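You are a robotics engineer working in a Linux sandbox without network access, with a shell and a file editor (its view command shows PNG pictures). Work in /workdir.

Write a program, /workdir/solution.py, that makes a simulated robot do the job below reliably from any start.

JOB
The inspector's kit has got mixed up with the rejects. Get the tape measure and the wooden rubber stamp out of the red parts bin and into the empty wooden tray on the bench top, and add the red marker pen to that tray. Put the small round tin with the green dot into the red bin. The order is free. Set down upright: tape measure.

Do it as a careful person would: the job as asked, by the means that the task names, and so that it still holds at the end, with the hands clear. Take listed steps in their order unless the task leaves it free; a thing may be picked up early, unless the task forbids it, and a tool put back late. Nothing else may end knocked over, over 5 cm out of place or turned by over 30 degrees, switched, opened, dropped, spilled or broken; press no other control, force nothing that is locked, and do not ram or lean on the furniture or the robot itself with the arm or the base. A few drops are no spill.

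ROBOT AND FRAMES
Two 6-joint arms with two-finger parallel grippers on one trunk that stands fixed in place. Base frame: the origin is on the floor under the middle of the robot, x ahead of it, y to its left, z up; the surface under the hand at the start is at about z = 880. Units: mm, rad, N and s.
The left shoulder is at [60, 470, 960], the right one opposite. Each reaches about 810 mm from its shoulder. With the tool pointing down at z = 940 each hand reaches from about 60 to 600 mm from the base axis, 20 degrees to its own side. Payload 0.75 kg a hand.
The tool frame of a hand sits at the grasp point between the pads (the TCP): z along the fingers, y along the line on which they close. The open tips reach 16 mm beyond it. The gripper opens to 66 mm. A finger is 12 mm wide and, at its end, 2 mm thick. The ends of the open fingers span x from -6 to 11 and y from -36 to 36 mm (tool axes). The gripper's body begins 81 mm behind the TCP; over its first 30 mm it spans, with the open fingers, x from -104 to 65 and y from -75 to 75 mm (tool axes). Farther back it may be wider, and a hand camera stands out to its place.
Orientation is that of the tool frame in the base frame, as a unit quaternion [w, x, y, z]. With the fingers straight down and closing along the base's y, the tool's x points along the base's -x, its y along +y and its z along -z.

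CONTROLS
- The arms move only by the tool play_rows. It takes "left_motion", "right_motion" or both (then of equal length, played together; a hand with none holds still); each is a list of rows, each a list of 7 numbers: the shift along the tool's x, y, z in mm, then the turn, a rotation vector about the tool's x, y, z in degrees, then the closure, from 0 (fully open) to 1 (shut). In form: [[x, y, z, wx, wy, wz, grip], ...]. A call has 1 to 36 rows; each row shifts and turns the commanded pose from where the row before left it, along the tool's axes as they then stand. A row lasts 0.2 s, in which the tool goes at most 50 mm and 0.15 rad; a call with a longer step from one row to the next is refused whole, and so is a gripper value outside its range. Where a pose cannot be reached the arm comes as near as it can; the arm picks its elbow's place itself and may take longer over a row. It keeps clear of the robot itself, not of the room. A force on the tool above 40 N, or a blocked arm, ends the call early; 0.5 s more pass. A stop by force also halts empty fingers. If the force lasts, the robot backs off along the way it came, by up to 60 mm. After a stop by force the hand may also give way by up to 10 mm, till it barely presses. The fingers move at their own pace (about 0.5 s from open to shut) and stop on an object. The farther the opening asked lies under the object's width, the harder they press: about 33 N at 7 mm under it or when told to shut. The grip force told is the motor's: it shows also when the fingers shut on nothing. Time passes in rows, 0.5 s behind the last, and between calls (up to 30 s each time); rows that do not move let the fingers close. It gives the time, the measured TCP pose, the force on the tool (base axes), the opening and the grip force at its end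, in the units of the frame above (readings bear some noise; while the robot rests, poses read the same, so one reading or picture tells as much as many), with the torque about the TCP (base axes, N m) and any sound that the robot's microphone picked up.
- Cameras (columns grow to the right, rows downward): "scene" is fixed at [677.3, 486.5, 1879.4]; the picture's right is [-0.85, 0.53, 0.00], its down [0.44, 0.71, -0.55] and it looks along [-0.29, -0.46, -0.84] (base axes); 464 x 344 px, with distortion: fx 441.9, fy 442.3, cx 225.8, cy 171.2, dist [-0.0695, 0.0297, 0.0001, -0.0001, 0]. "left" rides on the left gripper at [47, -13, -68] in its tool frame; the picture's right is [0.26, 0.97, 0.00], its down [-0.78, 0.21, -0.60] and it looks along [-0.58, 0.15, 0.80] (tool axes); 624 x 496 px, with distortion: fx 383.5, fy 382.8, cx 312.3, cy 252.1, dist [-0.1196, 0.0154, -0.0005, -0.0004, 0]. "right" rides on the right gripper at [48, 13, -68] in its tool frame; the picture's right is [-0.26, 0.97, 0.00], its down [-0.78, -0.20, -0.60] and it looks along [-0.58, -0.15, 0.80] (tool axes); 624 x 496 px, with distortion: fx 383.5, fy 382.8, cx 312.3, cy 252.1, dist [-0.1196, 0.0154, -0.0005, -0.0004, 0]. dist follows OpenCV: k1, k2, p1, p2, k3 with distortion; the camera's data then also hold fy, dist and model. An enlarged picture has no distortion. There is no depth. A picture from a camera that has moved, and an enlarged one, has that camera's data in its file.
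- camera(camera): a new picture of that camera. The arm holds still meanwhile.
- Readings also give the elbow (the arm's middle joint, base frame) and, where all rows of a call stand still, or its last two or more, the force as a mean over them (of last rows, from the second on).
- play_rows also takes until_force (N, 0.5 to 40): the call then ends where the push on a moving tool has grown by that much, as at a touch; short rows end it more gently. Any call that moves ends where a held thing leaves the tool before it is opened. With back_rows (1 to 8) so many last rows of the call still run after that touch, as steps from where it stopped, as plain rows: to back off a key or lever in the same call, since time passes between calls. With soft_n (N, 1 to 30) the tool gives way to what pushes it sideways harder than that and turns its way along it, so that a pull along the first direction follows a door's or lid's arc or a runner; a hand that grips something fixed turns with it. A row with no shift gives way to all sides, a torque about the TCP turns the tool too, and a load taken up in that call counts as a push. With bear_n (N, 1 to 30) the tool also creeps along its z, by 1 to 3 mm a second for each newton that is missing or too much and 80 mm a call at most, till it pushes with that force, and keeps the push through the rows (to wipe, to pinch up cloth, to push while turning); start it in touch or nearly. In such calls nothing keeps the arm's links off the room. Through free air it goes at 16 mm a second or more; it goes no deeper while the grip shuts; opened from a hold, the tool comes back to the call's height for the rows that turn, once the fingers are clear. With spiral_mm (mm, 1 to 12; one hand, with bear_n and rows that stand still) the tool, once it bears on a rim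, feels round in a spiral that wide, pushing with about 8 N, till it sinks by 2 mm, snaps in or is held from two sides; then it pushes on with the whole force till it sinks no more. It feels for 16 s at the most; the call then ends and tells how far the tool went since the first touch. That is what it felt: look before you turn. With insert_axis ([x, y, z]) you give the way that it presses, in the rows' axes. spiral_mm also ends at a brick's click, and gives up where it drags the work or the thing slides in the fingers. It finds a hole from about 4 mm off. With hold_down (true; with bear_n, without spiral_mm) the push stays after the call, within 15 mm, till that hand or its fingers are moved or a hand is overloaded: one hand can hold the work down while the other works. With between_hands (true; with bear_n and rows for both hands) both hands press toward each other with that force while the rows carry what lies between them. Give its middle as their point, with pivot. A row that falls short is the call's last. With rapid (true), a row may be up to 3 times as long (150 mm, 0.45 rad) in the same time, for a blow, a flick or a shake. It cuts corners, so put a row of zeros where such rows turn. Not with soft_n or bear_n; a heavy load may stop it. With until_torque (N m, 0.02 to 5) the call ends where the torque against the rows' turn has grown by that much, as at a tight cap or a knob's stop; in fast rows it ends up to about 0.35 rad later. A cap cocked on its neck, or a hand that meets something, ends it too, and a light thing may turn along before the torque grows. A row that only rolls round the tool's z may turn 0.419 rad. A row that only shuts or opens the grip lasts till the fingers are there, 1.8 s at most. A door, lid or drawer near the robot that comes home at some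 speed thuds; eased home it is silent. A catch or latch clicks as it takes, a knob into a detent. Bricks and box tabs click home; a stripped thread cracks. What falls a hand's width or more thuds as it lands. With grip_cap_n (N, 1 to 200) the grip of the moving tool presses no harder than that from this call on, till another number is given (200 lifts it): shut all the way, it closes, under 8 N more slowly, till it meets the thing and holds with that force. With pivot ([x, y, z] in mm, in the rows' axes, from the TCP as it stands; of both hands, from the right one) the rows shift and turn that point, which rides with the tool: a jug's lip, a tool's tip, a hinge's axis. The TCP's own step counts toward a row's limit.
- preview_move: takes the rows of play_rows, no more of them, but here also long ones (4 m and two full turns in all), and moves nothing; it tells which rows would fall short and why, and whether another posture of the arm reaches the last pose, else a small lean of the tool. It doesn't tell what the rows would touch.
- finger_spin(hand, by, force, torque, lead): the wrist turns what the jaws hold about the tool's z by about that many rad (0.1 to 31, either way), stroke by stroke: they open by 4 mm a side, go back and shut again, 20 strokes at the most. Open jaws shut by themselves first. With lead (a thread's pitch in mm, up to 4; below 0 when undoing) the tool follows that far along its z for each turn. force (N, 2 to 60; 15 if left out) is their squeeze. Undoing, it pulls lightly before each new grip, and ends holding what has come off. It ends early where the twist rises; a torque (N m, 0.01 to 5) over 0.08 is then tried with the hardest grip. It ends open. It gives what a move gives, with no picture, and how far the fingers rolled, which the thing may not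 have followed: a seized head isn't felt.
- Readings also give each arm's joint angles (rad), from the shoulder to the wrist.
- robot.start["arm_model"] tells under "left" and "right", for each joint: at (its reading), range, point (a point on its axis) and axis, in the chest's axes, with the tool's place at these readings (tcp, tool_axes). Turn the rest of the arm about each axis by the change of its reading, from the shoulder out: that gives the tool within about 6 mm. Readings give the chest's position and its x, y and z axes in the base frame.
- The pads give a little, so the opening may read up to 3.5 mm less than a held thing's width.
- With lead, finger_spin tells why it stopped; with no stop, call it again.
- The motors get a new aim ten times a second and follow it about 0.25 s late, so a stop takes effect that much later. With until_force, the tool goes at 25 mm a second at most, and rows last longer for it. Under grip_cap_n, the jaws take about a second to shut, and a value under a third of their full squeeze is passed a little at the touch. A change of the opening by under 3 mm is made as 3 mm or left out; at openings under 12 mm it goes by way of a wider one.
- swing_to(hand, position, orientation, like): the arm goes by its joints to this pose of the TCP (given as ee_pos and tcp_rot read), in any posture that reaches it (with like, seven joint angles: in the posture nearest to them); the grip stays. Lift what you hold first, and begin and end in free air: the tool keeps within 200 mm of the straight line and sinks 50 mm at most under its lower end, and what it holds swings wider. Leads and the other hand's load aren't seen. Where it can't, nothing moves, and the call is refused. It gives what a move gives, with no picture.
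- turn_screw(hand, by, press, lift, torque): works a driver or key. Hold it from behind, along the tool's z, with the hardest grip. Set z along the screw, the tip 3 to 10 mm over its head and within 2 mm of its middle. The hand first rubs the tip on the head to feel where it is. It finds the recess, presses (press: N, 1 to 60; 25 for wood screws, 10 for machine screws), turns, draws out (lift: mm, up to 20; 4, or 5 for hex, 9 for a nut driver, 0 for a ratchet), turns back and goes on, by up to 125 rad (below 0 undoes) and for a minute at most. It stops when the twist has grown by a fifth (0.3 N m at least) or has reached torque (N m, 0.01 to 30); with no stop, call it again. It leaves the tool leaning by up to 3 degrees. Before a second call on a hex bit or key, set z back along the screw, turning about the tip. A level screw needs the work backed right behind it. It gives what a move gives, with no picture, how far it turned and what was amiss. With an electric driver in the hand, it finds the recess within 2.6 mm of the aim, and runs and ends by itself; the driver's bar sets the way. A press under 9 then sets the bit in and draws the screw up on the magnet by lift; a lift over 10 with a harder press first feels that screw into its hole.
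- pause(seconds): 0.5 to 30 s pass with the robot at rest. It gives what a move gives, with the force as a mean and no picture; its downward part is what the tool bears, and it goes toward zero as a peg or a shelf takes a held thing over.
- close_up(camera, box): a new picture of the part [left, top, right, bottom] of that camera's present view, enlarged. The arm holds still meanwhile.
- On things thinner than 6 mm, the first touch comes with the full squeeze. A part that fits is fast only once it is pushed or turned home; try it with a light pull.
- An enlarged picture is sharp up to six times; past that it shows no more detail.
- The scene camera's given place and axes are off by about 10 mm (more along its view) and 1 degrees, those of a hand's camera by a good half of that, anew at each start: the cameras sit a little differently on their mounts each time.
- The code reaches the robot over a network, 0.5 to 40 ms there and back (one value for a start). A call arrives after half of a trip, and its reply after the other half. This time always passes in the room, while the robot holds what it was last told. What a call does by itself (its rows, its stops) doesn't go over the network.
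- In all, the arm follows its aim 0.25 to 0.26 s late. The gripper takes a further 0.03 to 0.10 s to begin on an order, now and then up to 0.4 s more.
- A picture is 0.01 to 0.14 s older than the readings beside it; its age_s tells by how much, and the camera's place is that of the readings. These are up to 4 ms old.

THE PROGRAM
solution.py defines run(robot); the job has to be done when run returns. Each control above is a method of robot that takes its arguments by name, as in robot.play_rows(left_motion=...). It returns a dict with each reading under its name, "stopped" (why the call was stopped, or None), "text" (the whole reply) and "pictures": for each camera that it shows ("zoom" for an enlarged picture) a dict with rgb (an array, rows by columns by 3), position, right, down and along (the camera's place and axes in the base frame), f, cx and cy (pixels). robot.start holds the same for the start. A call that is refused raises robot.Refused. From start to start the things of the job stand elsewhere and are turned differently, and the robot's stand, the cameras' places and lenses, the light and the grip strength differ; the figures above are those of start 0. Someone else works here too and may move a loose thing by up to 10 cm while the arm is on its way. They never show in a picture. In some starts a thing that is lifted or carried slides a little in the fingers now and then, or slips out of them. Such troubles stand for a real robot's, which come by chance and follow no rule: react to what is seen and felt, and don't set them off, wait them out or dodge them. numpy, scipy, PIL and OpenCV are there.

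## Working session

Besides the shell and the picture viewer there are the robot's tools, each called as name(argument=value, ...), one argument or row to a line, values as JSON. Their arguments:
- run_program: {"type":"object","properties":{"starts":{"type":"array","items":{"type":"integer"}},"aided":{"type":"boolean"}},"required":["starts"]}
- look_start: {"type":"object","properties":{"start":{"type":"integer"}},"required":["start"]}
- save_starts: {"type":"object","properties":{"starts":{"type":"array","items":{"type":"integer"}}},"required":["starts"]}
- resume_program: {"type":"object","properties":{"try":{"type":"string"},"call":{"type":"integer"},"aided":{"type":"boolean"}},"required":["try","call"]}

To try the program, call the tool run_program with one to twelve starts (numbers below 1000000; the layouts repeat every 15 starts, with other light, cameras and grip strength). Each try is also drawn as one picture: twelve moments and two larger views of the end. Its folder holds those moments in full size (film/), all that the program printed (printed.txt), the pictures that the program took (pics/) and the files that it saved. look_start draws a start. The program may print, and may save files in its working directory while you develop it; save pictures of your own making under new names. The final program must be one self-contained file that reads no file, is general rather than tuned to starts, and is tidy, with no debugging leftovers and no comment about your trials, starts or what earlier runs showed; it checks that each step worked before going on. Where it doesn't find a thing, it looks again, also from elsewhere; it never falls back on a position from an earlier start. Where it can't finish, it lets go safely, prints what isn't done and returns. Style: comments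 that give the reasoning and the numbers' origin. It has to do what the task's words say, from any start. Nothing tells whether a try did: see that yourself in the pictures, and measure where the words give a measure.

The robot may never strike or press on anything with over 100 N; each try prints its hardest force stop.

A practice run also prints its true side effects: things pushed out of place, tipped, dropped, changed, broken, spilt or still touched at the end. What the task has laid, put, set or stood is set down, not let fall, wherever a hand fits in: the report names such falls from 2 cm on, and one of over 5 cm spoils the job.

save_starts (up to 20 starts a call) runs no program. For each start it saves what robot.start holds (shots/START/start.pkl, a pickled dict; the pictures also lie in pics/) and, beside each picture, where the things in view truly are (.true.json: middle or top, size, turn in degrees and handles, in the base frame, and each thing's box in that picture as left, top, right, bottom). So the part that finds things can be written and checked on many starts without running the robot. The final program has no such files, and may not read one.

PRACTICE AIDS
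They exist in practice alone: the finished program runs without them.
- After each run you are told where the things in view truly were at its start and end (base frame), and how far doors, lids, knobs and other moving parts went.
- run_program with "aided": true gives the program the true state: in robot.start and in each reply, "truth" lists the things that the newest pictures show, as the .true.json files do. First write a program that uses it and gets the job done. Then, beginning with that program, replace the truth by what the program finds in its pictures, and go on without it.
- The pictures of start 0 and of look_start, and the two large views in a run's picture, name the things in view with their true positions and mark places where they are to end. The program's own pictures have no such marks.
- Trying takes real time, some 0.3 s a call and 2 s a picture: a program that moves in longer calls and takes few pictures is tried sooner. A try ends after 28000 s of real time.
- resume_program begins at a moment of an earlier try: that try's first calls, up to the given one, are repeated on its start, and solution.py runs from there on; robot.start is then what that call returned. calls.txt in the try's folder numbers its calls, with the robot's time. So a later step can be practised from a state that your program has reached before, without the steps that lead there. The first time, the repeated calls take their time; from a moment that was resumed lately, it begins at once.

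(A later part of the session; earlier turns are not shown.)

View /workdir/viz/a.png

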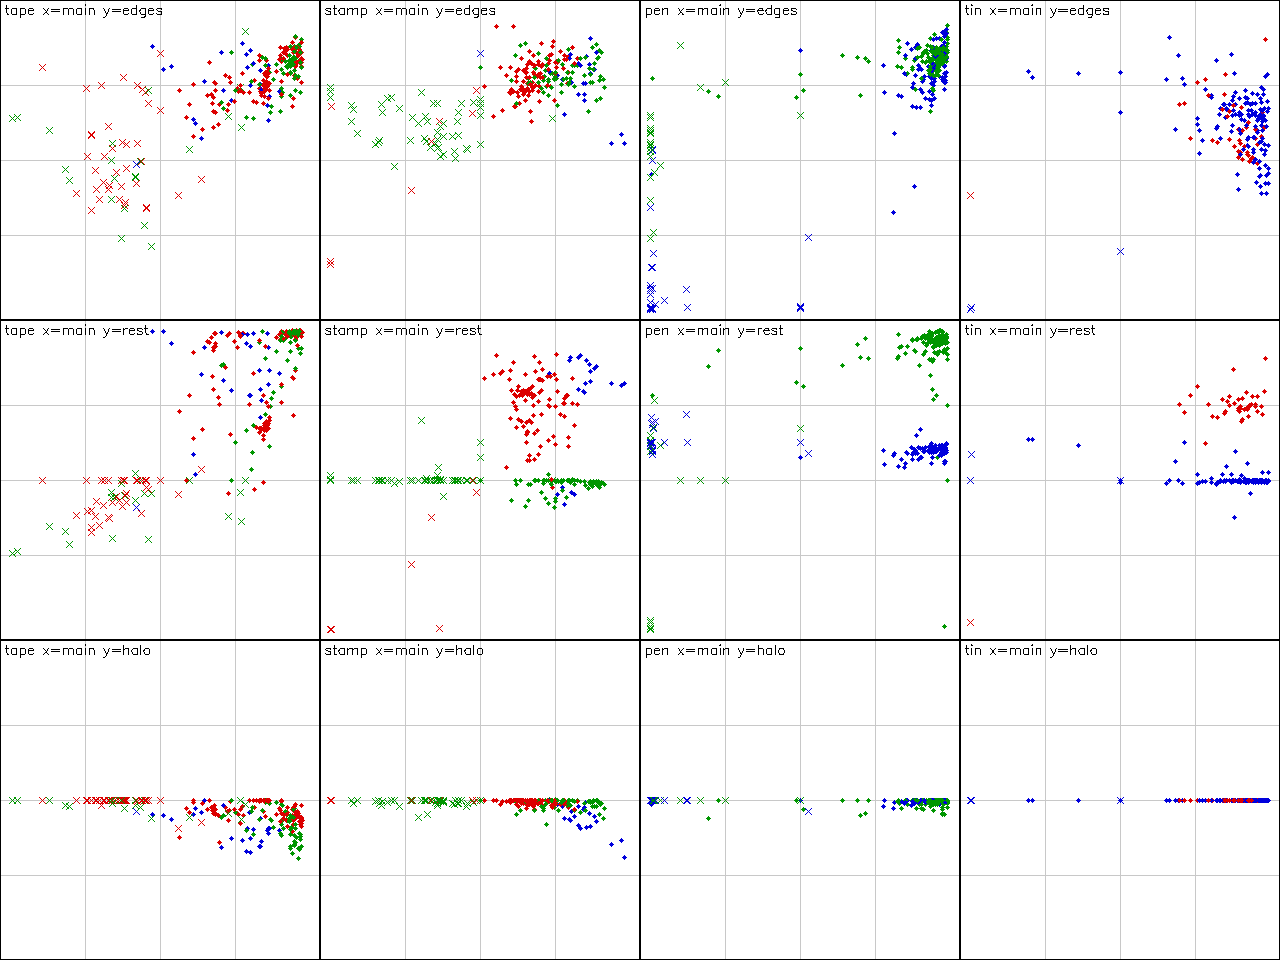

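```bash
cd /workdir; ls; ls src dev; wc -l src/*; cat src/10_head.py src/20_models.py
```

```text
__pycache__
dev
ds
mk.sh
pics
runs
shots
solution.py
src
src_v1
start0
viz
dev:
__pycache__
a1.py
a10.py
a11.py
a2.py
a3.py
a4.py
a5.py
a6.py
a7.py
a8.py
a9.py
armrows.pkl
cat.py
common.py
ds.py
e1.py
e2.py
e2p.py
e2r.py
fit_bin.py
fit_finger.py
fit_kin.py
fit_kin2.py
lib.py
obs.pkl
ov.py
ov2.py
poses.pkl
res_track_neg.pkl
sl.py
t1.py
t10.py
t11.py
t12.py
t13.py
t14.py
t15.py
t16.py
t17.py
t18.py
t2.py
t3.py
t4.py
t5.py
t6.py
t7.py
t8.py
t9.py
tr.sh
trace.py
vis.py
worlds.pkl

src:
10_head.py
20_models.py
30_view.py
35_find.py
40_world.py
50_plan.py
60_arm.py
70_job.py
  137 src/10_head.py
  186 src/20_models.py
  197 src/30_view.py
  142 src/35_find.py
  255 src/40_world.py
  211 src/50_plan.py
  137 src/60_arm.py
  202 src/70_job.py
 1467 total
"""Sort the inspector's kit: tape measure, stamp and marker into the tray, tin into the bin.

The arms read their own pose some degrees off and the cameras sit loosely, so the program
first calibrates itself: each hand camera against its own fingers, and each arm against the
outlines of the bin and the tray. Things are found by fitting their shapes to colour maps.
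Every pick and set-down is planned with a model of the hand, checked by a picture and by the
finger gap, and planned anew from fresh pictures whenever the scene is not as expected.

Units are mm, rad and N; poses are 4 x 4 matrices in the base frame.
"""
from collections import Counter, namedtuple
from copy import copy
from functools import reduce
from itertools import permutations

import cv2
import numpy as np
from scipy.spatial import ConvexHull
from scipy.spatial.transform import Rotation

BENCH_Z = 880.0  # given with the job; what is left of it goes into each arm's calibration
HANDS = ("left", "right")


# ---------------------------------------------------------------------------------- geometry

def rot(vector):
    return Rotation.from_rotvec(vector).as_matrix()


def rotvec(matrix):
    return Rotation.from_matrix(matrix).as_rotvec()


def about(axis, angle):
    """Turn(s) about the x (0), y (1) or z (2) axis."""
    i, j = (axis + 1) % 3, (axis + 2) % 3
    turn = np.zeros(np.shape(angle) + (3, 3))
    turn[..., axis, axis] = 1
    turn[..., i, i] = turn[..., j, j] = np.cos(angle)
    turn[..., j, i] = np.sin(angle)
    turn[..., i, j] = -np.sin(angle)
    return turn


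def pose(turn=np.eye(3), place=(0, 0, 0)):
    """Pose(s) from turn(s) and place(s), which are broadcast against each other."""
    result = np.zeros(np.broadcast_shapes(np.shape(turn)[:-2], np.shape(place)[:-1]) + (4, 4))
    result[..., :3, :3], result[..., :3, 3], result[..., 3, 3] = turn, place, 1
    return result


def flat_pose(x, y, z, yaw):
    return pose(about(2, yaw), np.stack(np.broadcast_arrays(x, y, z), -1))


def raised(poses, height):
    return flat_pose(0, 0, height, 0) @ poses


def apply(poses, points):
    return points @ np.swapaxes(poses[..., :3, :3], -1, -2) + poses[..., None, :3, 3]


def inv(poses):
    return np.linalg.inv(poses)


def yaw_of(poses):
    return np.arctan2(poses[..., 1, 0], poses[..., 0, 0])


def distance(a, b):
    return np.linalg.norm(a[..., :3, 3] - b[..., :3, 3], axis=-1)


def angle_between(a, b):
    return np.linalg.norm(rotvec(a[:3, :3].T @ b[:3, :3]))


def combinations(*axes):
    """Every combination of the axes' values, as one flat array for each axis."""
    return [a.ravel() for a in np.meshgrid(*axes, indexing="ij")]


def ramp(value, low, high):
    return np.clip((value - low) / (high - low), 0, 1)


class Solid:
    """A convex body, with the colour that it shows in pictures."""

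    def __init__(self, corners, colour=None):
        self.hull = ConvexHull(np.asarray(corners, float))
        self.corners = self.hull.points[self.hull.vertices]
        self.planes = np.unique(self.hull.equations.round(4), axis=0)
        self.colour = colour

    def gap(self, points):
        """Distance of points from the body: below 0 inside, on the safe side near edges."""
        return (points @ self.planes[:, :3].T + self.planes[:, 3]).max(-1)

    def skin(self, count):
        """Points spread evenly over the surface (steps of the plastic number's powers)."""
        faces = self.hull.points[self.hull.simplices]
        a, b = faces[:, 1] - faces[:, 0], faces[:, 2] - faces[:, 0]
        area = np.cumsum(np.linalg.norm(np.cross(a, b), axis=1))
        k = np.arange(count) + 0.5
        i = np.searchsorted(area, k / count * area[-1])
        uv = k[:, None] * [0.7548777, 0.5698403] % 1
        uv = np.where(uv.sum(1, keepdims=True) > 1, 1 - uv, uv)
        return faces[i, 0] + uv[:, :1] * a[i] + uv[:, 1:] * b[i]

    def shell(self, spacing):
        """Corners and surface points, about that far apart."""
        return np.vstack([self.corners, self.skin(int(self.hull.area / spacing ** 2))])


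def box(xs, ys, zs):
    return np.stack(combinations(xs, ys, zs), 1)


def circle(radius, count=16):
    angle = np.arange(count) * 2 * np.pi / count
    return radius * np.c_[np.cos(angle), np.sin(angle)]


def lathe(*profile):
    """Corners of a body turned about z, from (radius, z) pairs."""
    return np.array([[x, y, z] for radius, z in profile for x, y in circle(radius)])


def slab(outline, ys):
    """Corners of an outline in the x-z plane, drawn out along y."""
    return np.array([[x, y, z] for x, z in outline for y in ys])


# ------------------------------------------------------------------------------------ shapes
# All sizes were measured in calibrated pictures. A thing's frame lies in the middle of its
# foot, with x along its length.

def bin_shape():
    """235 x 150 x 125, 3 mm walls that taper downward, the front (-x) cut down to 71."""
    def corner(sx, sy, z, degrees, inset=0.0):
        half_x, half_y = 112.7 + 5.0 * z / 125, 72.2 + 3.1 * z / 125
        a = np.radians(degrees)
        return [sx * (half_x - 5 + (5 - inset) * np.cos(a)),
                sy * (half_y - 5 + (5 - inset) * np.sin(a)), z]

    both, arc = (-1, 1), (0, 45, 90)
    walls = [[corner(sx, sy, z, a) for sx in both for sy in both for z in (3, 4) for a in arc],
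             [corner(1, sy, z, a) for sy in both for z in (3, 125) for a in arc],
             [corner(-1, sy, z, a) for sy in both for z in (3, 71) for a in arc],
             box((104, 114), (-68, 68), (107, 119))]  # the lip inside the back wall
    for sy in both:
        walls.append([corner(sx, sy, z, 90, inset)
                      for sx in both for z in (3, 125) for inset in (0, 3)])
        walls.append([corner(-1, sy, z, a) for z in (3, 125) for a in arc]
                     + [[corner(-1, sy, z, 0)[0], sy * 63, z] for z in (3, 125)])
    return [Solid(wall, "red") for wall in walls]


def tray_shape():
    """249 x 145 x 27; the floor reaches up to the tops of the thin ribs that cross it."""
    x, y = 124.6, 72.7
    walls = [box((-x, x), (-y, y), (0, FLOORS["tray"]))]
    for s in (-1, 1):
        walls += [box((s * 118, s * x), (-y, y), (0, 27.3)),
                  box((-x, x), (s * 68, s * y), (0, 27.3))]
    return [Solid(wall, "wood") for wall in walls]


def rod(radius, start, end):
    return lathe((radius, start), (radius, end))[:, [2, 0, 1]] + [0, 0, 9]


FLOORS = {"bin": 4.0, "tray": 9.0}  # what things stand on, above the bench
INSIDE = {"bin": (110.0, 69.0), "tray": (118.0, 68.0)}  # half length and width at the floor
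TAPE_SIDE = np.vstack([circle(33.5) + [-2, 33.5], [[-22, 0], [35, 0], [35, 30]]])
SHAPES = {
    "bin": bin_shape(),
    "tray": tray_shape(),
    "tape": [Solid(slab(TAPE_SIDE, (-16, 16)), "case"),
             Solid(slab(circle(24) + [-2, 33.5], (-17.5, -16)), "face"),
             Solid(slab(circle(24) + [-2, 33.5], (16, 17.5)), "face"),
             Solid(slab([(15, 64), (17, 66), (28, 56), (26, 54)], (-6, 6)), "face")],
    "stamp": [Solid(lathe((13.3, 52), (13.3, 69), (5, 78)), "knob"),
              Solid(lathe((6, 22), (6, 52)), "knob"),
              Solid(box((-31, 31), (-15, 15), (0, 22)), "block")],
    "pen": [Solid(rod(9, 20.5, 67.5), "cap"), Solid(rod(8.5, -61, 20.5), "barrel"),
            Solid(rod(8, -67.5, -61), "cap")],
    "tin": [Solid(lathe((7.7, 13.8), (7.7, 14)), "dot"),
            Solid(lathe((26, 0), (26, 14)), "metal")],
}
CORNERS = {name: np.vstack([solid.corners for solid in shape]) for name, shape in SHAPES.items()}
MIDDLES = {name: (corners.min(0) + corners.max(0)) / 2 for name, corners in CORNERS.items()}
# The ways in which a thing can come to rest after a fall, besides standing on its foot.
FALLEN = {"tape": [about(0, np.pi / 2), about(0, -np.pi / 2)],
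          "stamp": [about(0, np.pi / 2), about(1, 1.88)],  # on the block's side; on its end and knob
          "tin": [about(0, np.pi)]}
# The equipment along the back of the bench, as keep-out boxes in the frame of the bin.
EQUIPMENT = [Solid(box((111, 450), (50, 600), (0, 190))),  # green can, scale
             Solid(box((205, 450), (-470, -270), (0, 340))),  # metal frame
             Solid(box((150, 450), (-900, 50), (0, 45)))]  # filled trays
BENCH_FRONT = -170.0  # in that frame too
LANDMARKS = ("bin", "tray")
LABELS = {"tape": "tape measure", "stamp": "rubber stamp", "pen": "marker pen", "tin": "tin"}

# The hand in the tool frame. The fingers were fitted to their outlines in the hand cameras,
# the rest was measured in close-ups of the scene camera.
FULL_GAP = 66.0
PAD = np.array([4.0, 0.0, 11.0])  # the middle between the pads, 5 mm behind the tips
HAND_BODY = np.vstack([Solid(corners).shell(9) for corners in (
    box((-20, 20), (-75, 75), (-105, -81)),  # rail
    box((-35, 35), (-45, 45), (-106, -102)),  # plate behind the rail
    box((41, 65), (-22, 22), (-91, -69)),  # hand camera, on either side of the middle
    slab([(-22, -87), (-34, -87), (-110, -122), (-68, -142), (-22, -135)], (-21, 21)),  # bracket
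    slab([(-101, -98), (-110, -122), (-72, -140), (-63, -116)], (-21, 21)),  # the block on it
    box((-35, 35), (-35, 35), (-230, -106)),  # motor and wrist
)])


def finger_corners(gap, root):
    """Both fingers, as wedges from the tips back to z = root: x from, x to, y from, y to."""
    tip = np.array([-0.8, 8.95, 0.15, 1.63])
    back = tip + (np.array([-17.2, 18.3, 4.6, 22.0]) - tip) * (16 - root) / 46
    return [np.vstack([box(e[:2], side * (gap / 2 + e[2:]), [z])
                       for e, z in ((tip, 16), (back, root))]) for side in (-1, 1)]


FINGER = np.vstack([Solid(corners).shell(7) for corners in (
    finger_corners(0, -30)[1],
    np.vstack([box((-17, 18), (4, 22), [-30]), box((-28, 28), (4, 24), [-58]),
               box((-22, 22), (4, 24), [-81])]),
)])


def hand_points(gap):
    finger = FINGER + [0, gap / 2, 0]
    return np.vstack([HAND_BODY, finger, finger * [1, -1, 1]])


# -------------------------------------------------------------------------------- kinematics
# Link lengths and ranges are those of robot.start["arm_model"]. The joints are: waist,
# shoulder, elbow, forearm roll, wrist pitch, wrist roll. The left arm's turns are mirrored.

MIRROR = {"left": -1.0, "right": 1.0}
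SHOULDER = {"left": np.array([60.0, 470.0, 960.0]), "right": np.array([60.0, -470.0, 960.0])}
UPPER_ARM, FOREARM, HAND_LENGTH = np.array([60.0, 0.0, 300.0]), 300.0, 199.7
# Stretched, the wrist is 606 from the shoulder; the rest is left for making up the arm's sag.
WRIST_REACH = 594.0
MAX_PITCH, MAX_ROLL = 2.12, 2.93  # the ranges, less room for joint offsets and friction


def forward(hand, q):
    s = MIRROR[hand]
    waist = about(2, s * q[0])
    forearm = waist @ about(1, q[1] + q[2])
    tool = forearm @ about(2, s * q[3]) @ about(1, q[4]) @ about(2, s * q[5])
    return pose(tool, SHOULDER[hand] + waist @ about(1, q[1]) @ UPPER_ARM
                + FOREARM * forearm[:, 2] + HAND_LENGTH * tool[:, 2])


def inverse(hand, tools):
    """Elbow-up joint angles for tool pose(s), and the wrist's distance from the shoulder."""
    s, upper = MIRROR[hand], np.linalg.norm(UPPER_ARM)
    bend = np.arctan2(UPPER_ARM[0], UPPER_ARM[2])
    wrist = tools[..., :3, 3] - HAND_LENGTH * tools[..., :3, 2] - SHOULDER[hand]
    reach = np.linalg.norm(wrist, axis=-1)
    d = np.clip(reach, 50, upper + FOREARM - 0.01)
    waist = np.arctan2(wrist[..., 1], wrist[..., 0])
    shoulder = (np.arccos(wrist[..., 2] / reach) - bend
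                - np.arccos((upper ** 2 + d ** 2 - FOREARM ** 2) / (2 * upper * d)))
    elbow = bend + np.arccos((d ** 2 - upper ** 2 - FOREARM ** 2) / (2 * upper * FOREARM))
    m = np.swapaxes(about(2, waist) @ about(1, shoulder + elbow), -1, -2) @ tools[..., :3, :3]
    return np.stack([s * waist, shoulder, elbow, s * np.arctan2(m[..., 1, 2], m[..., 0, 2]),
                     np.arccos(np.clip(m[..., 2, 2], -1, 1)),
                     s * np.arctan2(m[..., 2, 1], -m[..., 2, 0])], -1), reach


def reachable(hand, tools):
    q, reach = inverse(hand, tools)
    return (reach < WRIST_REACH) & (q[..., 4] < MAX_PITCH) & (np.abs(q[..., 5]) < MAX_ROLL)


def pointing_down(place, yaw, lean=0.0):
    """Tool pose(s) with the hand camera looking toward yaw and the fingers leaning that way."""
    return pose(about(2, yaw) @ about(1, np.pi - np.asarray(lean)), place)


def within_reach(hand, tool):
    """The pose, with the fingers leaned away from the shoulder as far as reaching it takes."""
    out = tool[:2, 3] - SHOULDER[hand][:2]
    step = rot(np.array([out[1], -out[0], 0]) / np.linalg.norm(out) * 0.01)
    tool = tool.copy()
    for _ in range(80):
        q, reach = inverse(hand, tool)
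        if reach < WRIST_REACH + 1 and q[4] < MAX_PITCH + 0.02:
            break
        tool[:3, :3] = step @ tool[:3, :3]
    return tool


def with_roll(hand, tool, roll):
    """The pose, turned about its own z so that the wrist's roll joint stands at roll."""
    return tool @ pose(about(2, MIRROR[hand] * (roll - inverse(hand, tool)[0][5])))


def path_between(hand, start, end, step=25.0):
    """Poses after start on a straight line to end. The roll goes by its joint, which cannot
    pass half a turn, and 0.12 rad a pose leaves room under a row's limit of 0.15."""
    rolls = inverse(hand, np.array([start, end]))[0][:, 5]
    axis = np.cross(start[:3, 2], end[:3, 2])
    swing = axis / (np.linalg.norm(axis) + 1e-9) * np.arccos(min(start[:3, 2] @ end[:3, 2], 1))
    count = int(max(distance(start, end) / step,
                    (abs(rolls[1] - rolls[0]) + np.linalg.norm(swing)) / 0.12)) + 1
    path = []
    for t in np.linspace(0, 1, count + 1)[1:]:
        tool = pose(rot(t * swing) @ start[:3, :3], (1 - t) * start[:3, 3] + t * end[:3, 3])
        path.append(with_roll(hand, within_reach(hand, tool), (1 - t) * rolls[0] + t * rolls[1]))
    return path
```

```bash
cd /workdir; cat src/30_view.py src/35_find.py
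```

```text
# ---------------------------------------------------------------------------------- pictures

class View:
    """One picture, undistorted and white-balanced, with its camera's pose and colour maps."""

    def __init__(self, picture, grey=None):
        axes = np.stack([picture["right"], picture["down"], picture["along"]], 1)
        self.camera = pose(Rotation.from_matrix(axes).as_matrix(), picture["position"])
        self.f, self.centre = picture["f"], np.array([picture["cx"], picture["cy"]], float)
        rgb = picture["rgb"]
        height, width = rgb.shape[:2]
        self.valid = np.ones((height, width), bool)
        if picture.get("dist") is not None:
            border = int(0.07 * width)  # room for the corners that the lens has pulled in
            lens = np.array([[self.f, 0, self.centre[0]],
                             [0, picture["fy"], self.centre[1]], [0, 0, 1]])
            self.centre += border
            ideal = np.array([[self.f, 0, self.centre[0]], [0, self.f, self.centre[1]], [0, 0, 1]])
            x, y = cv2.initUndistortRectifyMap(
                lens, np.array(picture["dist"], float), None, ideal,
                (width + 2 * border, height + 2 * border), cv2.CV_32FC1)
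            rgb = cv2.remap(rgb, x, y, cv2.INTER_LINEAR, borderMode=cv2.BORDER_REPLICATE)
            self.valid = (x > 1) & (y > 1) & (x < width - 2) & (y < height - 2)
        self.free = self.valid  # pixels that the hand's own fingers do not cover
        self.covered = np.zeros_like(self.valid)  # pixels that the hand's load may cover
        rgb = cv2.GaussianBlur(rgb.astype(np.float32), (0, 0), 0.8)
        self.grey = self.bench_grey(rgb) if grey is None else grey
        self.rgb = (rgb * (140 / self.grey)).astype(np.float32)
        self.maps = self.colour_maps()
        self.to_edge = self.edge_distance()

    def bench_grey(self, rgb):
        """The colour of the grey bench, which is the brighter half of what has little colour."""
        pixels = rgb[self.valid][::7]
        tint = np.linalg.norm(np.diff(np.log(pixels + 4), axis=1), axis=1)
        pixels = pixels[(tint < 0.25) & (pixels[:, 1] > 50)]
        return np.median(pixels[pixels[:, 1] >= np.percentile(pixels[:, 1], 40)], axis=0)

    def colour_maps(self):
        """How much each pixel is of each colour, 0 to 1. The hand's shadow takes up to two thirds
        of the light, so hues are ratios of channels, and darkness comes in grades. The limits lie
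        between the values measured on the things and on their grounds."""
        log = np.log(self.rgb + 3)
        rg, gb = log[..., 0] - log[..., 1], log[..., 1] - log[..., 2]
        value = self.rgb.max(2)
        lit = ramp(value, 12, 24)
        wood = ramp(gb, 0.12, 0.3) * ramp(rg, 0.04, 0.13) * ramp(gb - 0.6 * rg, -0.03, 0.1) * lit
        return {
            "red": ramp(rg - 0.9 * np.maximum(gb, 0), 0.08, 0.35) * lit,
            "wood": wood,
            "blue": ramp(-gb, 0.15, 0.35) * ramp(-rg, -0.25, -0.05) * lit,
            "green": ramp(-rg, 0.05, 0.15) * ramp(gb, -0.02, 0.05) * lit,
            "plain": np.minimum(ramp(np.hypot(rg, gb), 0.45, 0.25), 1 - wood),
            "dark": ramp(value, 115, 25),
        }

    def edge_distance(self):
        """Pixels to the nearest sharp edge. Things have such edges, shadows have none; the
        scale of brightness is one on which the grain is about even."""
        level = cv2.GaussianBlur(400 * np.log(self.rgb / 35 + 1), (0, 0), 1)
        slopes = [cv2.Sobel(level, cv2.CV_32F, *order).astype(np.int16) for order in ((1, 0), (0, 1))]
        return cv2.distanceTransform(~cv2.Canny(*slopes, 55, 85, L2gradient=True), cv2.DIST_L2, 3)

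    def in_camera(self, points):
        return (points - self.camera[:3, 3]) @ self.camera[:3, :3]

    def project(self, points):
        local = self.in_camera(points)
        return local[..., :2] / np.maximum(local[..., 2:], 1) * self.f + self.centre

    def at_height(self, pixel, z):
        ray = self.camera[:3, :3] @ np.r_[(pixel - self.centre) / self.f, 1]
        return self.camera[:3, 3] + ray * (z - self.camera[2, 3]) / min(ray[2], -1e-3)

    def sample(self, image, pixels):
        """The image's values at an array of places; 0 outside the picture."""
        if pixels.size == 0:
            return np.zeros(pixels.shape[:-1], np.float32)
        rows = pixels.reshape(len(pixels), -1, 2).astype(np.float32)
        values = cv2.remap(np.asarray(image, np.float32), rows, None, cv2.INTER_LINEAR)
        return values.reshape(pixels.shape[:-1])

    def silhouette(self, corners, near=12.0):
        """The corners that outline a convex body, after cutting it off just before the lens."""
        depth = self.in_camera(corners)[:, 2]
        front = depth > near
        if not front.any():
            return None
        i, j = np.nonzero(front[:, None] & ~front)
        share = ((depth[i] - near) / (depth[i] - depth[j]))[:, None]
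        corners = np.vstack([corners[front], corners[i] + share * (corners[j] - corners[i])])
        order = cv2.convexHull(self.project(corners).astype(np.float32), returnPoints=False)
        return corners[order[:, 0]]

    def mask(self, bodies, grow=0):
        mask = np.zeros(self.valid.shape, np.uint8)
        for rim in map(self.silhouette, bodies):
            if rim is not None:
                cv2.fillPoly(mask, [np.round(self.project(rim) * 8).astype(np.int32)], 1, shift=3)
        return cv2.dilate(mask, np.ones((2 * grow + 1,) * 2, np.uint8)) > 0

    def depth_of(self, solids, frame):
        """For each pixel, how far along the view the solids begin."""
        depth = np.full(self.valid.shape, 1e4, np.float32)
        eye = inv(frame) @ self.camera
        for solid in solids:
            v, u = np.nonzero(self.mask([apply(frame, solid.corners)]))
            height = solid.planes[:, :3] @ eye[:3, 3] + solid.planes[:, 3]
            facing = height > 0
            if len(u) and facing.any():
                rays = np.c_[(np.c_[u, v] - self.centre) / self.f, np.ones(len(u))]
                slope = rays @ (solid.planes[facing, :3] @ eye[:3, :3]).T
                entry = (height[facing] / np.maximum(-slope, 1e-6)).max(1)
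                farthest = self.in_camera(apply(frame, solid.corners))[:, 2].max()
                depth[v, u] = np.minimum(depth[v, u], np.minimum(entry, farthest))
        return depth

    def outline(self, bodies, spacing=7):
        """Points on the joint outline of convex bodies, and its outward normals in pixels."""
        points, normals = [np.zeros((0, 3))], [np.zeros((0, 2))]
        for rim in map(self.silhouette, bodies):
            if rim is None:
                continue
            pixels, depth = self.project(rim), self.in_camera(rim)[:, 2]
            sides = np.roll(pixels, -1, 0) - pixels
            lengths = np.linalg.norm(sides, axis=1)
            starts = np.r_[0, np.cumsum(lengths)]
            along = np.arange(spacing / 2, starts[-1], max(spacing, starts[-1] / 2000))
            i = np.searchsorted(starts, along, "right") - 1
            j = (i + 1) % len(rim)
            t = (along - starts[i]) / lengths[i]
            t = t * depth[i] / (t * depth[i] + (1 - t) * depth[j])  # even in the picture
            points.append(rim[i] + t[:, None] * (rim[j] - rim[i]))
            normals.append(sides[i][:, ::-1] * [1, -1] / lengths[i, None])
        points, normals = np.vstack(points), np.vstack(normals)
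        pixels = self.project(points)
        keep = ((self.sample(self.free, pixels) > 0.9)
                & (self.sample(self.mask(bodies), pixels + 2.5 * normals) < 0.1))
        return points[keep], normals[keep]

    def match(self, bodies, inside, outside, level, reach):
        """Pairs points of the bodies' outline with the step from inside to outside that lies
        within reach pixels of each. The step's exact place is where level falls fastest."""
        points, normals = self.outline(bodies)
        pixels = self.project(points)
        shifts = np.arange(-reach, reach + 1)

        def along(image, offsets):
            return self.sample(image, pixels[:, None] + offsets[..., None] * normals[:, None])

        def fall(image):  # mean of the 4 pixels before each shift less that of the 4 behind
            line = along(image, np.arange(-reach - 4, reach + 5)[None])
            return sum(line[:, k:k + len(shifts)] * np.sign(4 - k) / 4 for k in range(9))

        strength = np.minimum(fall(inside), -fall(outside))
        best = np.argmax(strength * (1 - 0.4 * (shifts / reach) ** 2), axis=1)
        offset, fine = shifts[best].astype(float), np.arange(-3, 3.1, 0.5)
        for _ in range(2):
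            drop = np.maximum(-np.diff(along(level, offset[:, None] + fine), axis=1), 0) ** 2
            offset += np.clip(drop @ (fine[1:] - 0.25) / (drop.sum(1) + 1e-6), -1.5, 1.5)
        good = strength[np.arange(len(best)), best] > 0.4
        return points[good], normals[good], (pixels + offset[:, None] * normals)[good]


def robust_fit(misfit, x, prior, information, scale):
    """Gauss-Newton steps on misfits in pixels, with Cauchy weights and a Gaussian prior.
    Neighbouring outline points share their errors, so each counts as if 3 pixels unsure.
    Returns the estimate and its information matrix."""
    for _ in range(3):
        error = misfit(x)
        jacobian = np.stack([(misfit(x + 1e-4 * unit) - error) / 1e-4
                             for unit in np.eye(len(x))], 1)
        weighted = jacobian.T / (1 + (error / scale) ** 2) / max(3, scale) ** 2
        total = information + weighted @ jacobian
        x = x - np.linalg.solve(total, weighted @ error + information @ (x - prior))
    return x, total


def fit_mount(view, mount, gap):
    """The hand camera's true pose in the tool frame, from the outline of the black fingers."""
    x, black = np.zeros(6), ramp(view.rgb.max(2), 85, 25)
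    information = np.diag(np.array([7, 4, 7, 0.007, 0.007, 0.007]) ** -2.0)

    def misfit(x):
        view.camera = pose(rot(x[3:]) @ mount[:3, :3], mount[:3, 3] + x[:3])
        return ((view.project(points) - found) * normals).sum(1)

    view.camera = mount
    for reach in (70, 60, 50, 40, 25, 15, 8, 4):
        matched = view.match(finger_corners(gap, -30), black * view.valid,
                             (1 - black) * view.valid, -view.rgb[..., 1], reach)
        points, normals, found = (a[matched[0][:, 2] > -22] for a in matched)  # not the cut end
        x, _ = robust_fit(misfit, x, np.zeros(6), information, max(reach / 5, 0.7))
        misfit(x)
    return view.camera


# ----------------------------------------------------------------------------- finding things

Verdict = namedtuple("Verdict", "score frame holds share")


def bodies_of(name, frame):
    return [apply(frame, solid.corners) for solid in SHAPES[name]]


def middle_of(name, frame):
    return apply(frame, MIDDLES[name][None])[0]


def evidence_for(view, name, poses, anchor):
    """For each of the thing's colours, how far each pixel speaks for (up to 1) or against (down
    to -1) such a part being there. What the known ground shows anyway says nothing for it."""
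    m = view.maps
    if name in LANDMARKS:
        return {SHAPES[name][0].colour: 2 * m[SHAPES[name][0].colour] - 1}
    others = {other: view.mask(bodies_of(other, frame), 2)
              for other, frame in poses.items() if other != name}
    nowhere = np.zeros_like(view.valid)
    in_bin, in_tray = others.pop("bin", nowhere), others.pop("tray", nowhere)
    contained = in_bin | in_tray
    bench = view.mask([apply(anchor, box((BENCH_FRONT, 150), (-800, 500), [0]))])
    bench &= ~view.mask([apply(anchor, EQUIPMENT[0].corners)])
    taken = np.any([~(contained | bench), *others.values()], axis=0)
    plain, blue = m["plain"], m["blue"]
    dark = m["dark"] * (1 - 0.4 * np.maximum(m["red"], m["wood"]))  # not just ground in shadow
    foreign = np.where(contained, 2 * plain - 1, plain - 1)  # grey says nothing on the bench
    case = 2 * np.max([dark, blue, plain * contained], axis=0) - 1
    evidence = {
        "case": case - blue / 2,
        "face": case / 2 + blue,
        "knob": 2 * np.maximum(dark, 0.7 * plain * contained) - 1 - 2 * blue,
        "block": np.minimum(2 * np.maximum(m["wood"], plain * in_bin) - 1, ~in_tray | in_bin),
        "cap": np.minimum(2 * m["red"] - 1, ~in_bin),
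        "barrel": foreign + (1 - 2 * dark) * plain / 4,
        "dot": 2 * m["green"] - 1,
        "metal": foreign - m["green"],
    }
    return {solid.colour: np.clip(evidence[solid.colour], -1, ~taken) for solid in SHAPES[name]}


def blobs(view, evidence, part, count=3):
    """Pixels where a patch of the part's size stands out, best first. They are looked for on a
    plan of the bench in 3 mm cells, where that size is the same everywhere."""
    x, y = np.meshgrid(np.arange(150, 600, 3.0), np.arange(-620, 620, 3.0))
    points = np.stack([x, y, np.full(x.shape, BENCH_Z + part.corners[:, 2].mean())], -1)
    pixels = view.project(points)
    plan = view.sample(np.maximum(evidence, 0) * view.free, pixels)
    size = np.sort(np.ptp(part.corners, axis=0))[1] / 3
    contrast = cv2.GaussianBlur(plan, (0, 0), size / 4) - cv2.GaussianBlur(plan, (0, 0), size)
    peaks = (contrast > 0.1) & (contrast == cv2.dilate(contrast, np.ones((int(size) + 9,) * 2)))
    return pixels[peaks][np.argsort(-contrast[peaks])[:count]]


class Matcher:
    """Scores poses of a thing by painting its parts over the evidence in a window that reaches
    span mm beyond the given poses. The window has 200 cells along its longer side at the most."""

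    def __init__(self, view, name, evidence, frames, span, hidden):
        self.view, self.name = view, name
        self.splits = np.cumsum([len(solid.corners) for solid in SHAPES[name]])[:-1]
        self.labels = [3 + list(evidence).index(solid.colour) for solid in SHAPES[name]]
        pixels = view.project(apply(np.array(frames), CORNERS[name])).reshape(-1, 2)
        per_mm = view.f / max(view.in_camera(middle_of(name, frames[0]))[2], 60)
        margin, size = span * per_mm + 10, np.array(view.valid.shape[::-1])
        self.origin = np.clip(pixels.min(0) - margin, -size / 2, size)
        extent = np.clip(pixels.max(0) + margin, self.origin + 20, 1.5 * size) - self.origin
        self.scale = min(200 / extent.max(), 1.5)
        # Layer 0 is unpainted. Layer 1 is a halo round the thing, where its main colour must end.
        # Layer 2 is its outline, which must lie on an edge within the shapes' error of 1.5 mm.
        main = next(iter(evidence.values()))
        on_edge = np.exp(-(view.to_edge / (0.7 + 0.8 * per_mm + 0.7 / self.scale)) ** 2)
        layers = [0 * main, -np.maximum(main, 0), 2 * on_edge - 1, *evidence.values(), 0 * main + 1]
        *layers, self.seen = [
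            cv2.warpAffine((layer * (view.free & ~hidden)).astype(np.float32),
                           np.c_[np.eye(2), -self.origin] * self.scale,
                           tuple((extent * self.scale).astype(int))).ravel() for layer in layers]
        self.shape = tuple((extent[::-1] * self.scale).astype(int))
        self.layers, self.cells = np.array(layers), np.arange(self.seen.size)
        self.weighted = self.layers / self.scale ** 2
        self.weighted[2] *= RIM * per_mm * self.scale  # the outline counts as a band 2 mm wide

    def paint(self, frame):
        """The layer that each cell shows."""
        points = apply(frame, CORNERS[self.name])
        depths = np.split(self.view.in_camera(points)[:, 2], self.splits)
        rims = []
        for part, depth in zip(np.split(points, self.splits), depths):
            part = part if depth.min() > 12 else self.view.silhouette(part)
            pixels = -np.ones((1, 2)) * 999 if part is None else self.view.project(part)
            rims.append(cv2.convexHull(((pixels - self.origin) * self.scale * 8).astype(np.int32)))
        label = np.zeros(self.shape, np.uint8)
        cv2.polylines(label, rims, True, 1, thickness=10, shift=3)
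        cv2.polylines(label, rims, True, 2, thickness=2, shift=3)
        for k in np.argsort([-depth.mean() for depth in depths]):
            cv2.fillConvexPoly(label, rims[k], self.labels[k], shift=3)
        return label.ravel()

    def score(self, frame):
        """The evidence for a pose, summed over the picture's pixels."""
        return self.weighted[self.paint(frame), self.cells].sum()

    def climb(self, frame, moves, step):
        """The best pose that is reached by the moves, each a function of pose and step."""
        best = self.score(frame)
        for _ in range(8):
            before = best
            for move in moves:
                for tried in (move(frame, step), move(frame, -step)):
                    score = self.score(tried)
                    if score > best:
                        frame, best = tried, score
                        break
            if best == before:
                break
        return best, frame

    def search(self, frames, moves, step, finest=0.5):
        """Climbs from the best few poses in ever finer steps, dropping half of them each time."""
        frames = sorted(frames, key=self.score)[-8:]
        while step >= finest:
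            climbed = sorted((self.climb(frame, moves, step) for frame in frames),
                             key=lambda result: -result[0])
            frames, step = [frame for _, frame in climbed[:(len(climbed) + 1) // 2]], step / 2
        return self.judge(frames[0])

    def judge(self, frame):
        """Whether the evidence bears a pose out, and what share of the thing is in sight."""
        label = self.paint(frame)
        sums, seen, cells = (np.bincount(label, weights, len(self.layers)) for weights in (
            self.layers[label, self.cells], self.seen, None))
        halo, edges, main = sums[1:4] / (seen[1:4] + 1)
        rest = sums[4:].sum() / (seen[4:].sum() + 1)
        self.means = np.array([halo, edges, main, rest, seen[3] / (cells[3] + 1)])
        return Verdict(self.score(frame), frame, edges > 0 and main > -0.1 and rest > -0.3,
                       seen[3:].sum() / (cells[3:].sum() + 1))

RIM = 2.0
```

```bash
cd /workdir; cat src/40_world.py
```

```text
# ------------------------------------------------------------------------------- world model

# An arm's errors: six joint offsets, the base's shift, the tool's shift and turn. Their spreads
# were measured against the bin and tray; the drift lets the fit follow what this model omits.
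ARM_SPREAD = np.repeat([0.012, 0.04, 3.0, 0.7, 0.005], 3)
DRIFT = np.r_[np.tile(np.repeat([0, 0, 0, 0.15, 0.0005], 3), 2), np.tile([0.3, 0.3, 0.002], 2)]
SLOTS = {"left": slice(0, 15), "right": slice(15, 30), "bin": slice(30, 33), "tray": slice(33, 36)}


def told_pose(readings, hand):
    w, x, y, z = readings[hand + "_tcp_rot"]
    return pose(Rotation.from_quat([x, y, z, w]).as_matrix(), readings[hand + "_ee_pos"])


class World:
    """A Kalman filter over the arms' errors and the landmarks, and the things' last poses."""

    def __init__(self):
        self.state = np.zeros(36)
        self.covariance = np.diag(np.r_[ARM_SPREAD, ARM_SPREAD, np.ones(6)] ** 2)
        self.poses = {}
        self.lost = {}  # the last poses of things that were then not seen there
        self.bin_to_anchor = np.eye(4)
        self.mounts, self.greys = {}, {}

    @property
    def last_poses(self):
        return {**self.lost, **self.poses}

    @property
    def anchor(self):
        """Where the bin stood at first, which places the bench's edge and the equipment."""
        return self.last_poses["bin"] @ self.bin_to_anchor if "bin" in self.last_poses else None

    def supposing(self, name, frame):
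        """The world as it would be with a thing moved."""
        world = copy(self)
        world.poses = {**self.poses, name: frame}
        return world

    def lose(self, name):
        if name in self.poses:
            self.lost[name] = self.poses.pop(name)

    def settle(self, name, frame):
        """Sets a pose. What lies in a container goes along with it."""
        for other in LABELS:
            if other in self.poses and self.container_of(other, self.poses[other]) == name:
                self.poses[other] = frame @ inv(self.last_poses[name]) @ self.poses[other]
        self.poses[name] = frame
        self.lost.pop(name, None)

    def container_of(self, name, frame):
        """The container that the middle of a thing in this pose is over, if any."""
        for container in LANDMARKS:
            if container in self.last_poses:
                local = middle_of(name, inv(self.last_poses[container]) @ frame)
                if (np.abs(local[:2]) < INSIDE[container]).all():
                    return container
        return None

    def resting(self, name, frame):
        """The pose, moved up or down on to what lies under it."""
        if name in LANDMARKS:
            return frame
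        floor = BENCH_Z + FLOORS.get(self.container_of(name, frame), 0)
        return raised(frame, floor - apply(frame, CORNERS[name])[:, 2].min())

    # Calibration

    def true_tool(self, hand, told, state=None):
        error = (self.state if state is None else state)[SLOTS[hand]]
        return (pose(place=error[6:9]) @ forward(hand, inverse(hand, told)[0] + error[:6])
                @ pose(rot(error[12:]), error[9:12]))

    def told_tool(self, hand, true):
        error = self.state[SLOTS[hand]]
        bare = pose(place=-error[6:9]) @ true @ inv(pose(rot(error[12:]), error[9:12]))
        return forward(hand, inverse(hand, bare)[0] - error[:6])

    def camera(self, view, state=None):
        return self.true_tool(view.hand, view.told_tool, state) @ self.mounts[view.hand]

    def landmark(self, name, state):
        x, y, yaw = state[SLOTS[name]]
        return flat_pose(x, y, BENCH_Z, yaw)

    def observe(self, hand, picture, told_tool, gap, load):
        """Turns a hand camera's picture into a calibrated view, and learns from it. The load is
        the bodies that the hand holds, in the tool frame."""
        view = View(picture, self.greys.get(hand))
        view.hand, view.told_tool = hand, told_tool
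        if hand not in self.mounts:
            self.mounts[hand] = fit_mount(view, inv(told_tool) @ view.camera, gap)
            self.greys[hand] = view.grey
        view.camera = self.mounts[hand]
        view.free = view.valid & ~view.mask(finger_corners(gap, -55), 4)
        view.covered = view.mask(load, 30)
        prior = self.state, self.covariance + np.diag(DRIFT ** 2)
        self.calibrate(view, *prior)
        for name in LANDMARKS:
            if name in self.poses and self.has_moved(view, name):
                self.lose(name)
        if not all(name in self.poses for name in LANDMARKS):
            self.state, self.covariance = prior
            view.camera = self.camera(view)
            self.find_landmarks(view)
            self.calibrate(view, self.state, self.covariance)
        return view

    def find_landmarks(self, view):
        """Enters the missing landmarks that the view shows, as about 25 mm and 0.1 rad unsure."""
        for name in LANDMARKS:
            frame = None if name in self.poses else self.find(view, name)
            if frame is not None:
                slot = SLOTS[name]
                self.state[slot] = [*frame[:2, 3], yaw_of(frame)]
                self.covariance[slot], self.covariance[:, slot] = 0, 0
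                self.covariance[slot, slot] = np.diag([25, 25, 0.1]) ** 2
                if name == "bin" and self.anchor is not None:
                    self.bin_to_anchor = inv(frame) @ self.anchor
                self.settle(name, frame)

    def has_moved(self, view, name):
        """Whether the landmark's colour fits much better elsewhere: by a twentieth of its area
        in the picture, and by more than a shadow or a highlight can account for."""
        known = self.poses[name]
        area = (view.mask(bodies_of(name, known)) & view.free).sum()
        matcher = self.matcher(view, name, [known], 110)
        gain = matcher.search([known], self.slides(name), 24, 6).score - matcher.score(known)
        self.gain = gain, area
        return gain > 2000 + 0.05 * area

    def spread(self, view, names):
        """How unsure it is, in pixels, where the landmarks show in the view."""
        def pixels(state):
            view.camera = self.camera(view, state)
            return np.concatenate([view.project(self.landmark(name, state)[:3, 3] + [0, 0, 30])
                                   for name in names])

        moved = np.array([pixels(self.state + column)
                          for column in np.linalg.cholesky(self.covariance).T * 0.01])
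        return 100 * np.linalg.norm(moved - pixels(self.state), axis=0).max()

    def calibrate(self, view, state, covariance):
        """Fits the state, from this prior, to the landmarks' outlines, from coarse to fine."""
        def misfit(state):
            view.camera = self.camera(view, state)
            return np.concatenate([
                ((view.project(apply(self.landmark(name, state), points)) - found) * normals).sum(1)
                for name, (points, normals, found) in matches.items()])

        def adopt(state, covariance):
            self.state, self.covariance = state, covariance
            view.camera = self.camera(view)
            for name in set(LANDMARKS) & set(self.poses):
                self.settle(name, self.landmark(name, state))

        adopt(state, covariance)
        names = [name for name in LANDMARKS if name in self.poses
                 and (view.mask(bodies_of(name, self.poses[name])) & view.free).sum() > 2000]
        if not names:
            return
        red, wood, rgb = view.maps["red"], view.maps["wood"], view.rgb
        clear = view.free & ~view.covered & ~view.mask(
            [body for name in LABELS if name in self.poses
             for body in bodies_of(name, self.poses[name])], 3)
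        # Where the two overlap in the picture, the step between them is the nearer one's edge.
        nearer = min(names, key=lambda name: distance(self.poses[name], view.camera))
        steps = {"bin": (red * clear, (1 - red) * (1 - wood * (nearer == "tray")) * clear,
                         rgb[..., 0] - rgb[..., 1]),
                 "tray": (wood * clear, (1 - wood) * (1 - red) * ramp(rgb.max(2), 35, 55) * clear,
                          rgb[..., 0] - rgb[..., 2])}
        widest = 4 + 3 * self.spread(view, names)
        for reach in [r for r in (60, 45, 30, 20, 13, 8, 5, 4) if r < 1.6 * widest]:
            view.camera, matches = self.camera(view), {}
            for name in names:
                points, normals, found = view.match(bodies_of(name, self.poses[name]),
                                                    *steps[name], reach)
                matches[name] = apply(inv(self.poses[name]), points), normals, found
            fitted, information = robust_fit(misfit, self.state, state, np.linalg.inv(covariance),
                                             max(reach / 5, 1.0))
            self.fit = misfit(fitted)
            adopt(fitted, np.linalg.inv(information))

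    # Things

    def matcher(self, view, name, frames, span, evidence=None):
        """A matcher that leaves out the pixels where something else stands in front."""
        hidden, depth = view.covered.copy(), view.in_camera(middle_of(name, frames[0]))[2]
        for other in set(self.poses) - {name}:
            walls = SHAPES[other][other in LANDMARKS:]  # a floor hides nothing
            hidden |= view.depth_of(walls, self.poses[other]) < depth + 100 * (
                name in LANDMARKS and other in LABELS)
        if name == "tray":  # the bin may not be known yet
            hidden |= view.maps["red"] > 0.5
        evidence = evidence or evidence_for(view, name, self.poses, self.anchor)
        return Matcher(view, name, evidence, frames, span, hidden)

    def slides(self, name):
        """The ways in which a resting thing can move: along x, along y, round its main part."""
        def shift(direction):
            return lambda frame, step: self.resting(name, pose(place=step * direction) @ frame)

        def turn(frame, step):
            pivot = pose(place=apply(frame, SHAPES[name][0].corners).mean(0))
            return self.resting(name, pivot @ flat_pose(0, 0, 0, step / 70) @ inv(pivot) @ frame)

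        return [shift(np.array([1, 0, 0])), shift(np.array([0, 1, 0])), turn][:3 - (name == "tin")]

    def sight(self, view, name):
        """Updates a thing's pose from a view, and tells whether the view shows the thing.
        A thing whose place is in plain sight and empty counts as lost until it is found."""
        if name in self.poses:
            known = self.poses[name]
            matcher = self.matcher(view, name, [known], 25)
            share = matcher.judge(known).share
            verdict = matcher.search([known], self.slides(name), 8)
            if verdict.holds and min(share, verdict.share) > 0.25:
                self.poses[name] = verdict.frame
                return True
            if share < 0.6:
                return False
            self.lose(name)
        frame = self.find(view, name)
        if frame is not None:
            self.settle(name, frame)
        return frame is not None

    def find(self, view, name):
        """The thing's pose, if it shows anywhere on the bench in this view."""
        evidence = evidence_for(view, name, self.poses, self.anchor)
        stances = [np.eye(3)] + FALLEN.get(name, []) * (name in self.lost)
        yaws = np.arange(1 if name == "tin" else 12) * np.pi / 6
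        turns = pose(np.concatenate([about(2, yaws) @ stance for stance in stances]))
        step, verdicts = 32 if name in LANDMARKS else 8, []
        for colour in evidence:
            part = next(solid for solid in SHAPES[name] if solid.colour == colour)
            for pixel in blobs(view, evidence[colour], part):
                frames = []
                for frame in turns:
                    frame = self.resting(name, raised(frame, BENCH_Z))
                    centre = apply(frame, part.corners).mean(0)
                    shift = view.at_height(pixel, centre[2]) - centre
                    frames.append(self.resting(name, pose(place=shift) @ frame))
                verdicts.append(self.matcher(view, name, frames, 3 * step, evidence).search(
                    frames, self.slides(name), step, 2))
        for verdict in sorted(verdicts, key=lambda verdict: -verdict.score)[:3]:
            verdict = self.matcher(view, name, [verdict.frame], step, evidence).search(
                [verdict.frame], self.slides(name), 4)
            if verdict.holds and verdict.share > 0.45:
                return verdict.frame
        return None
```

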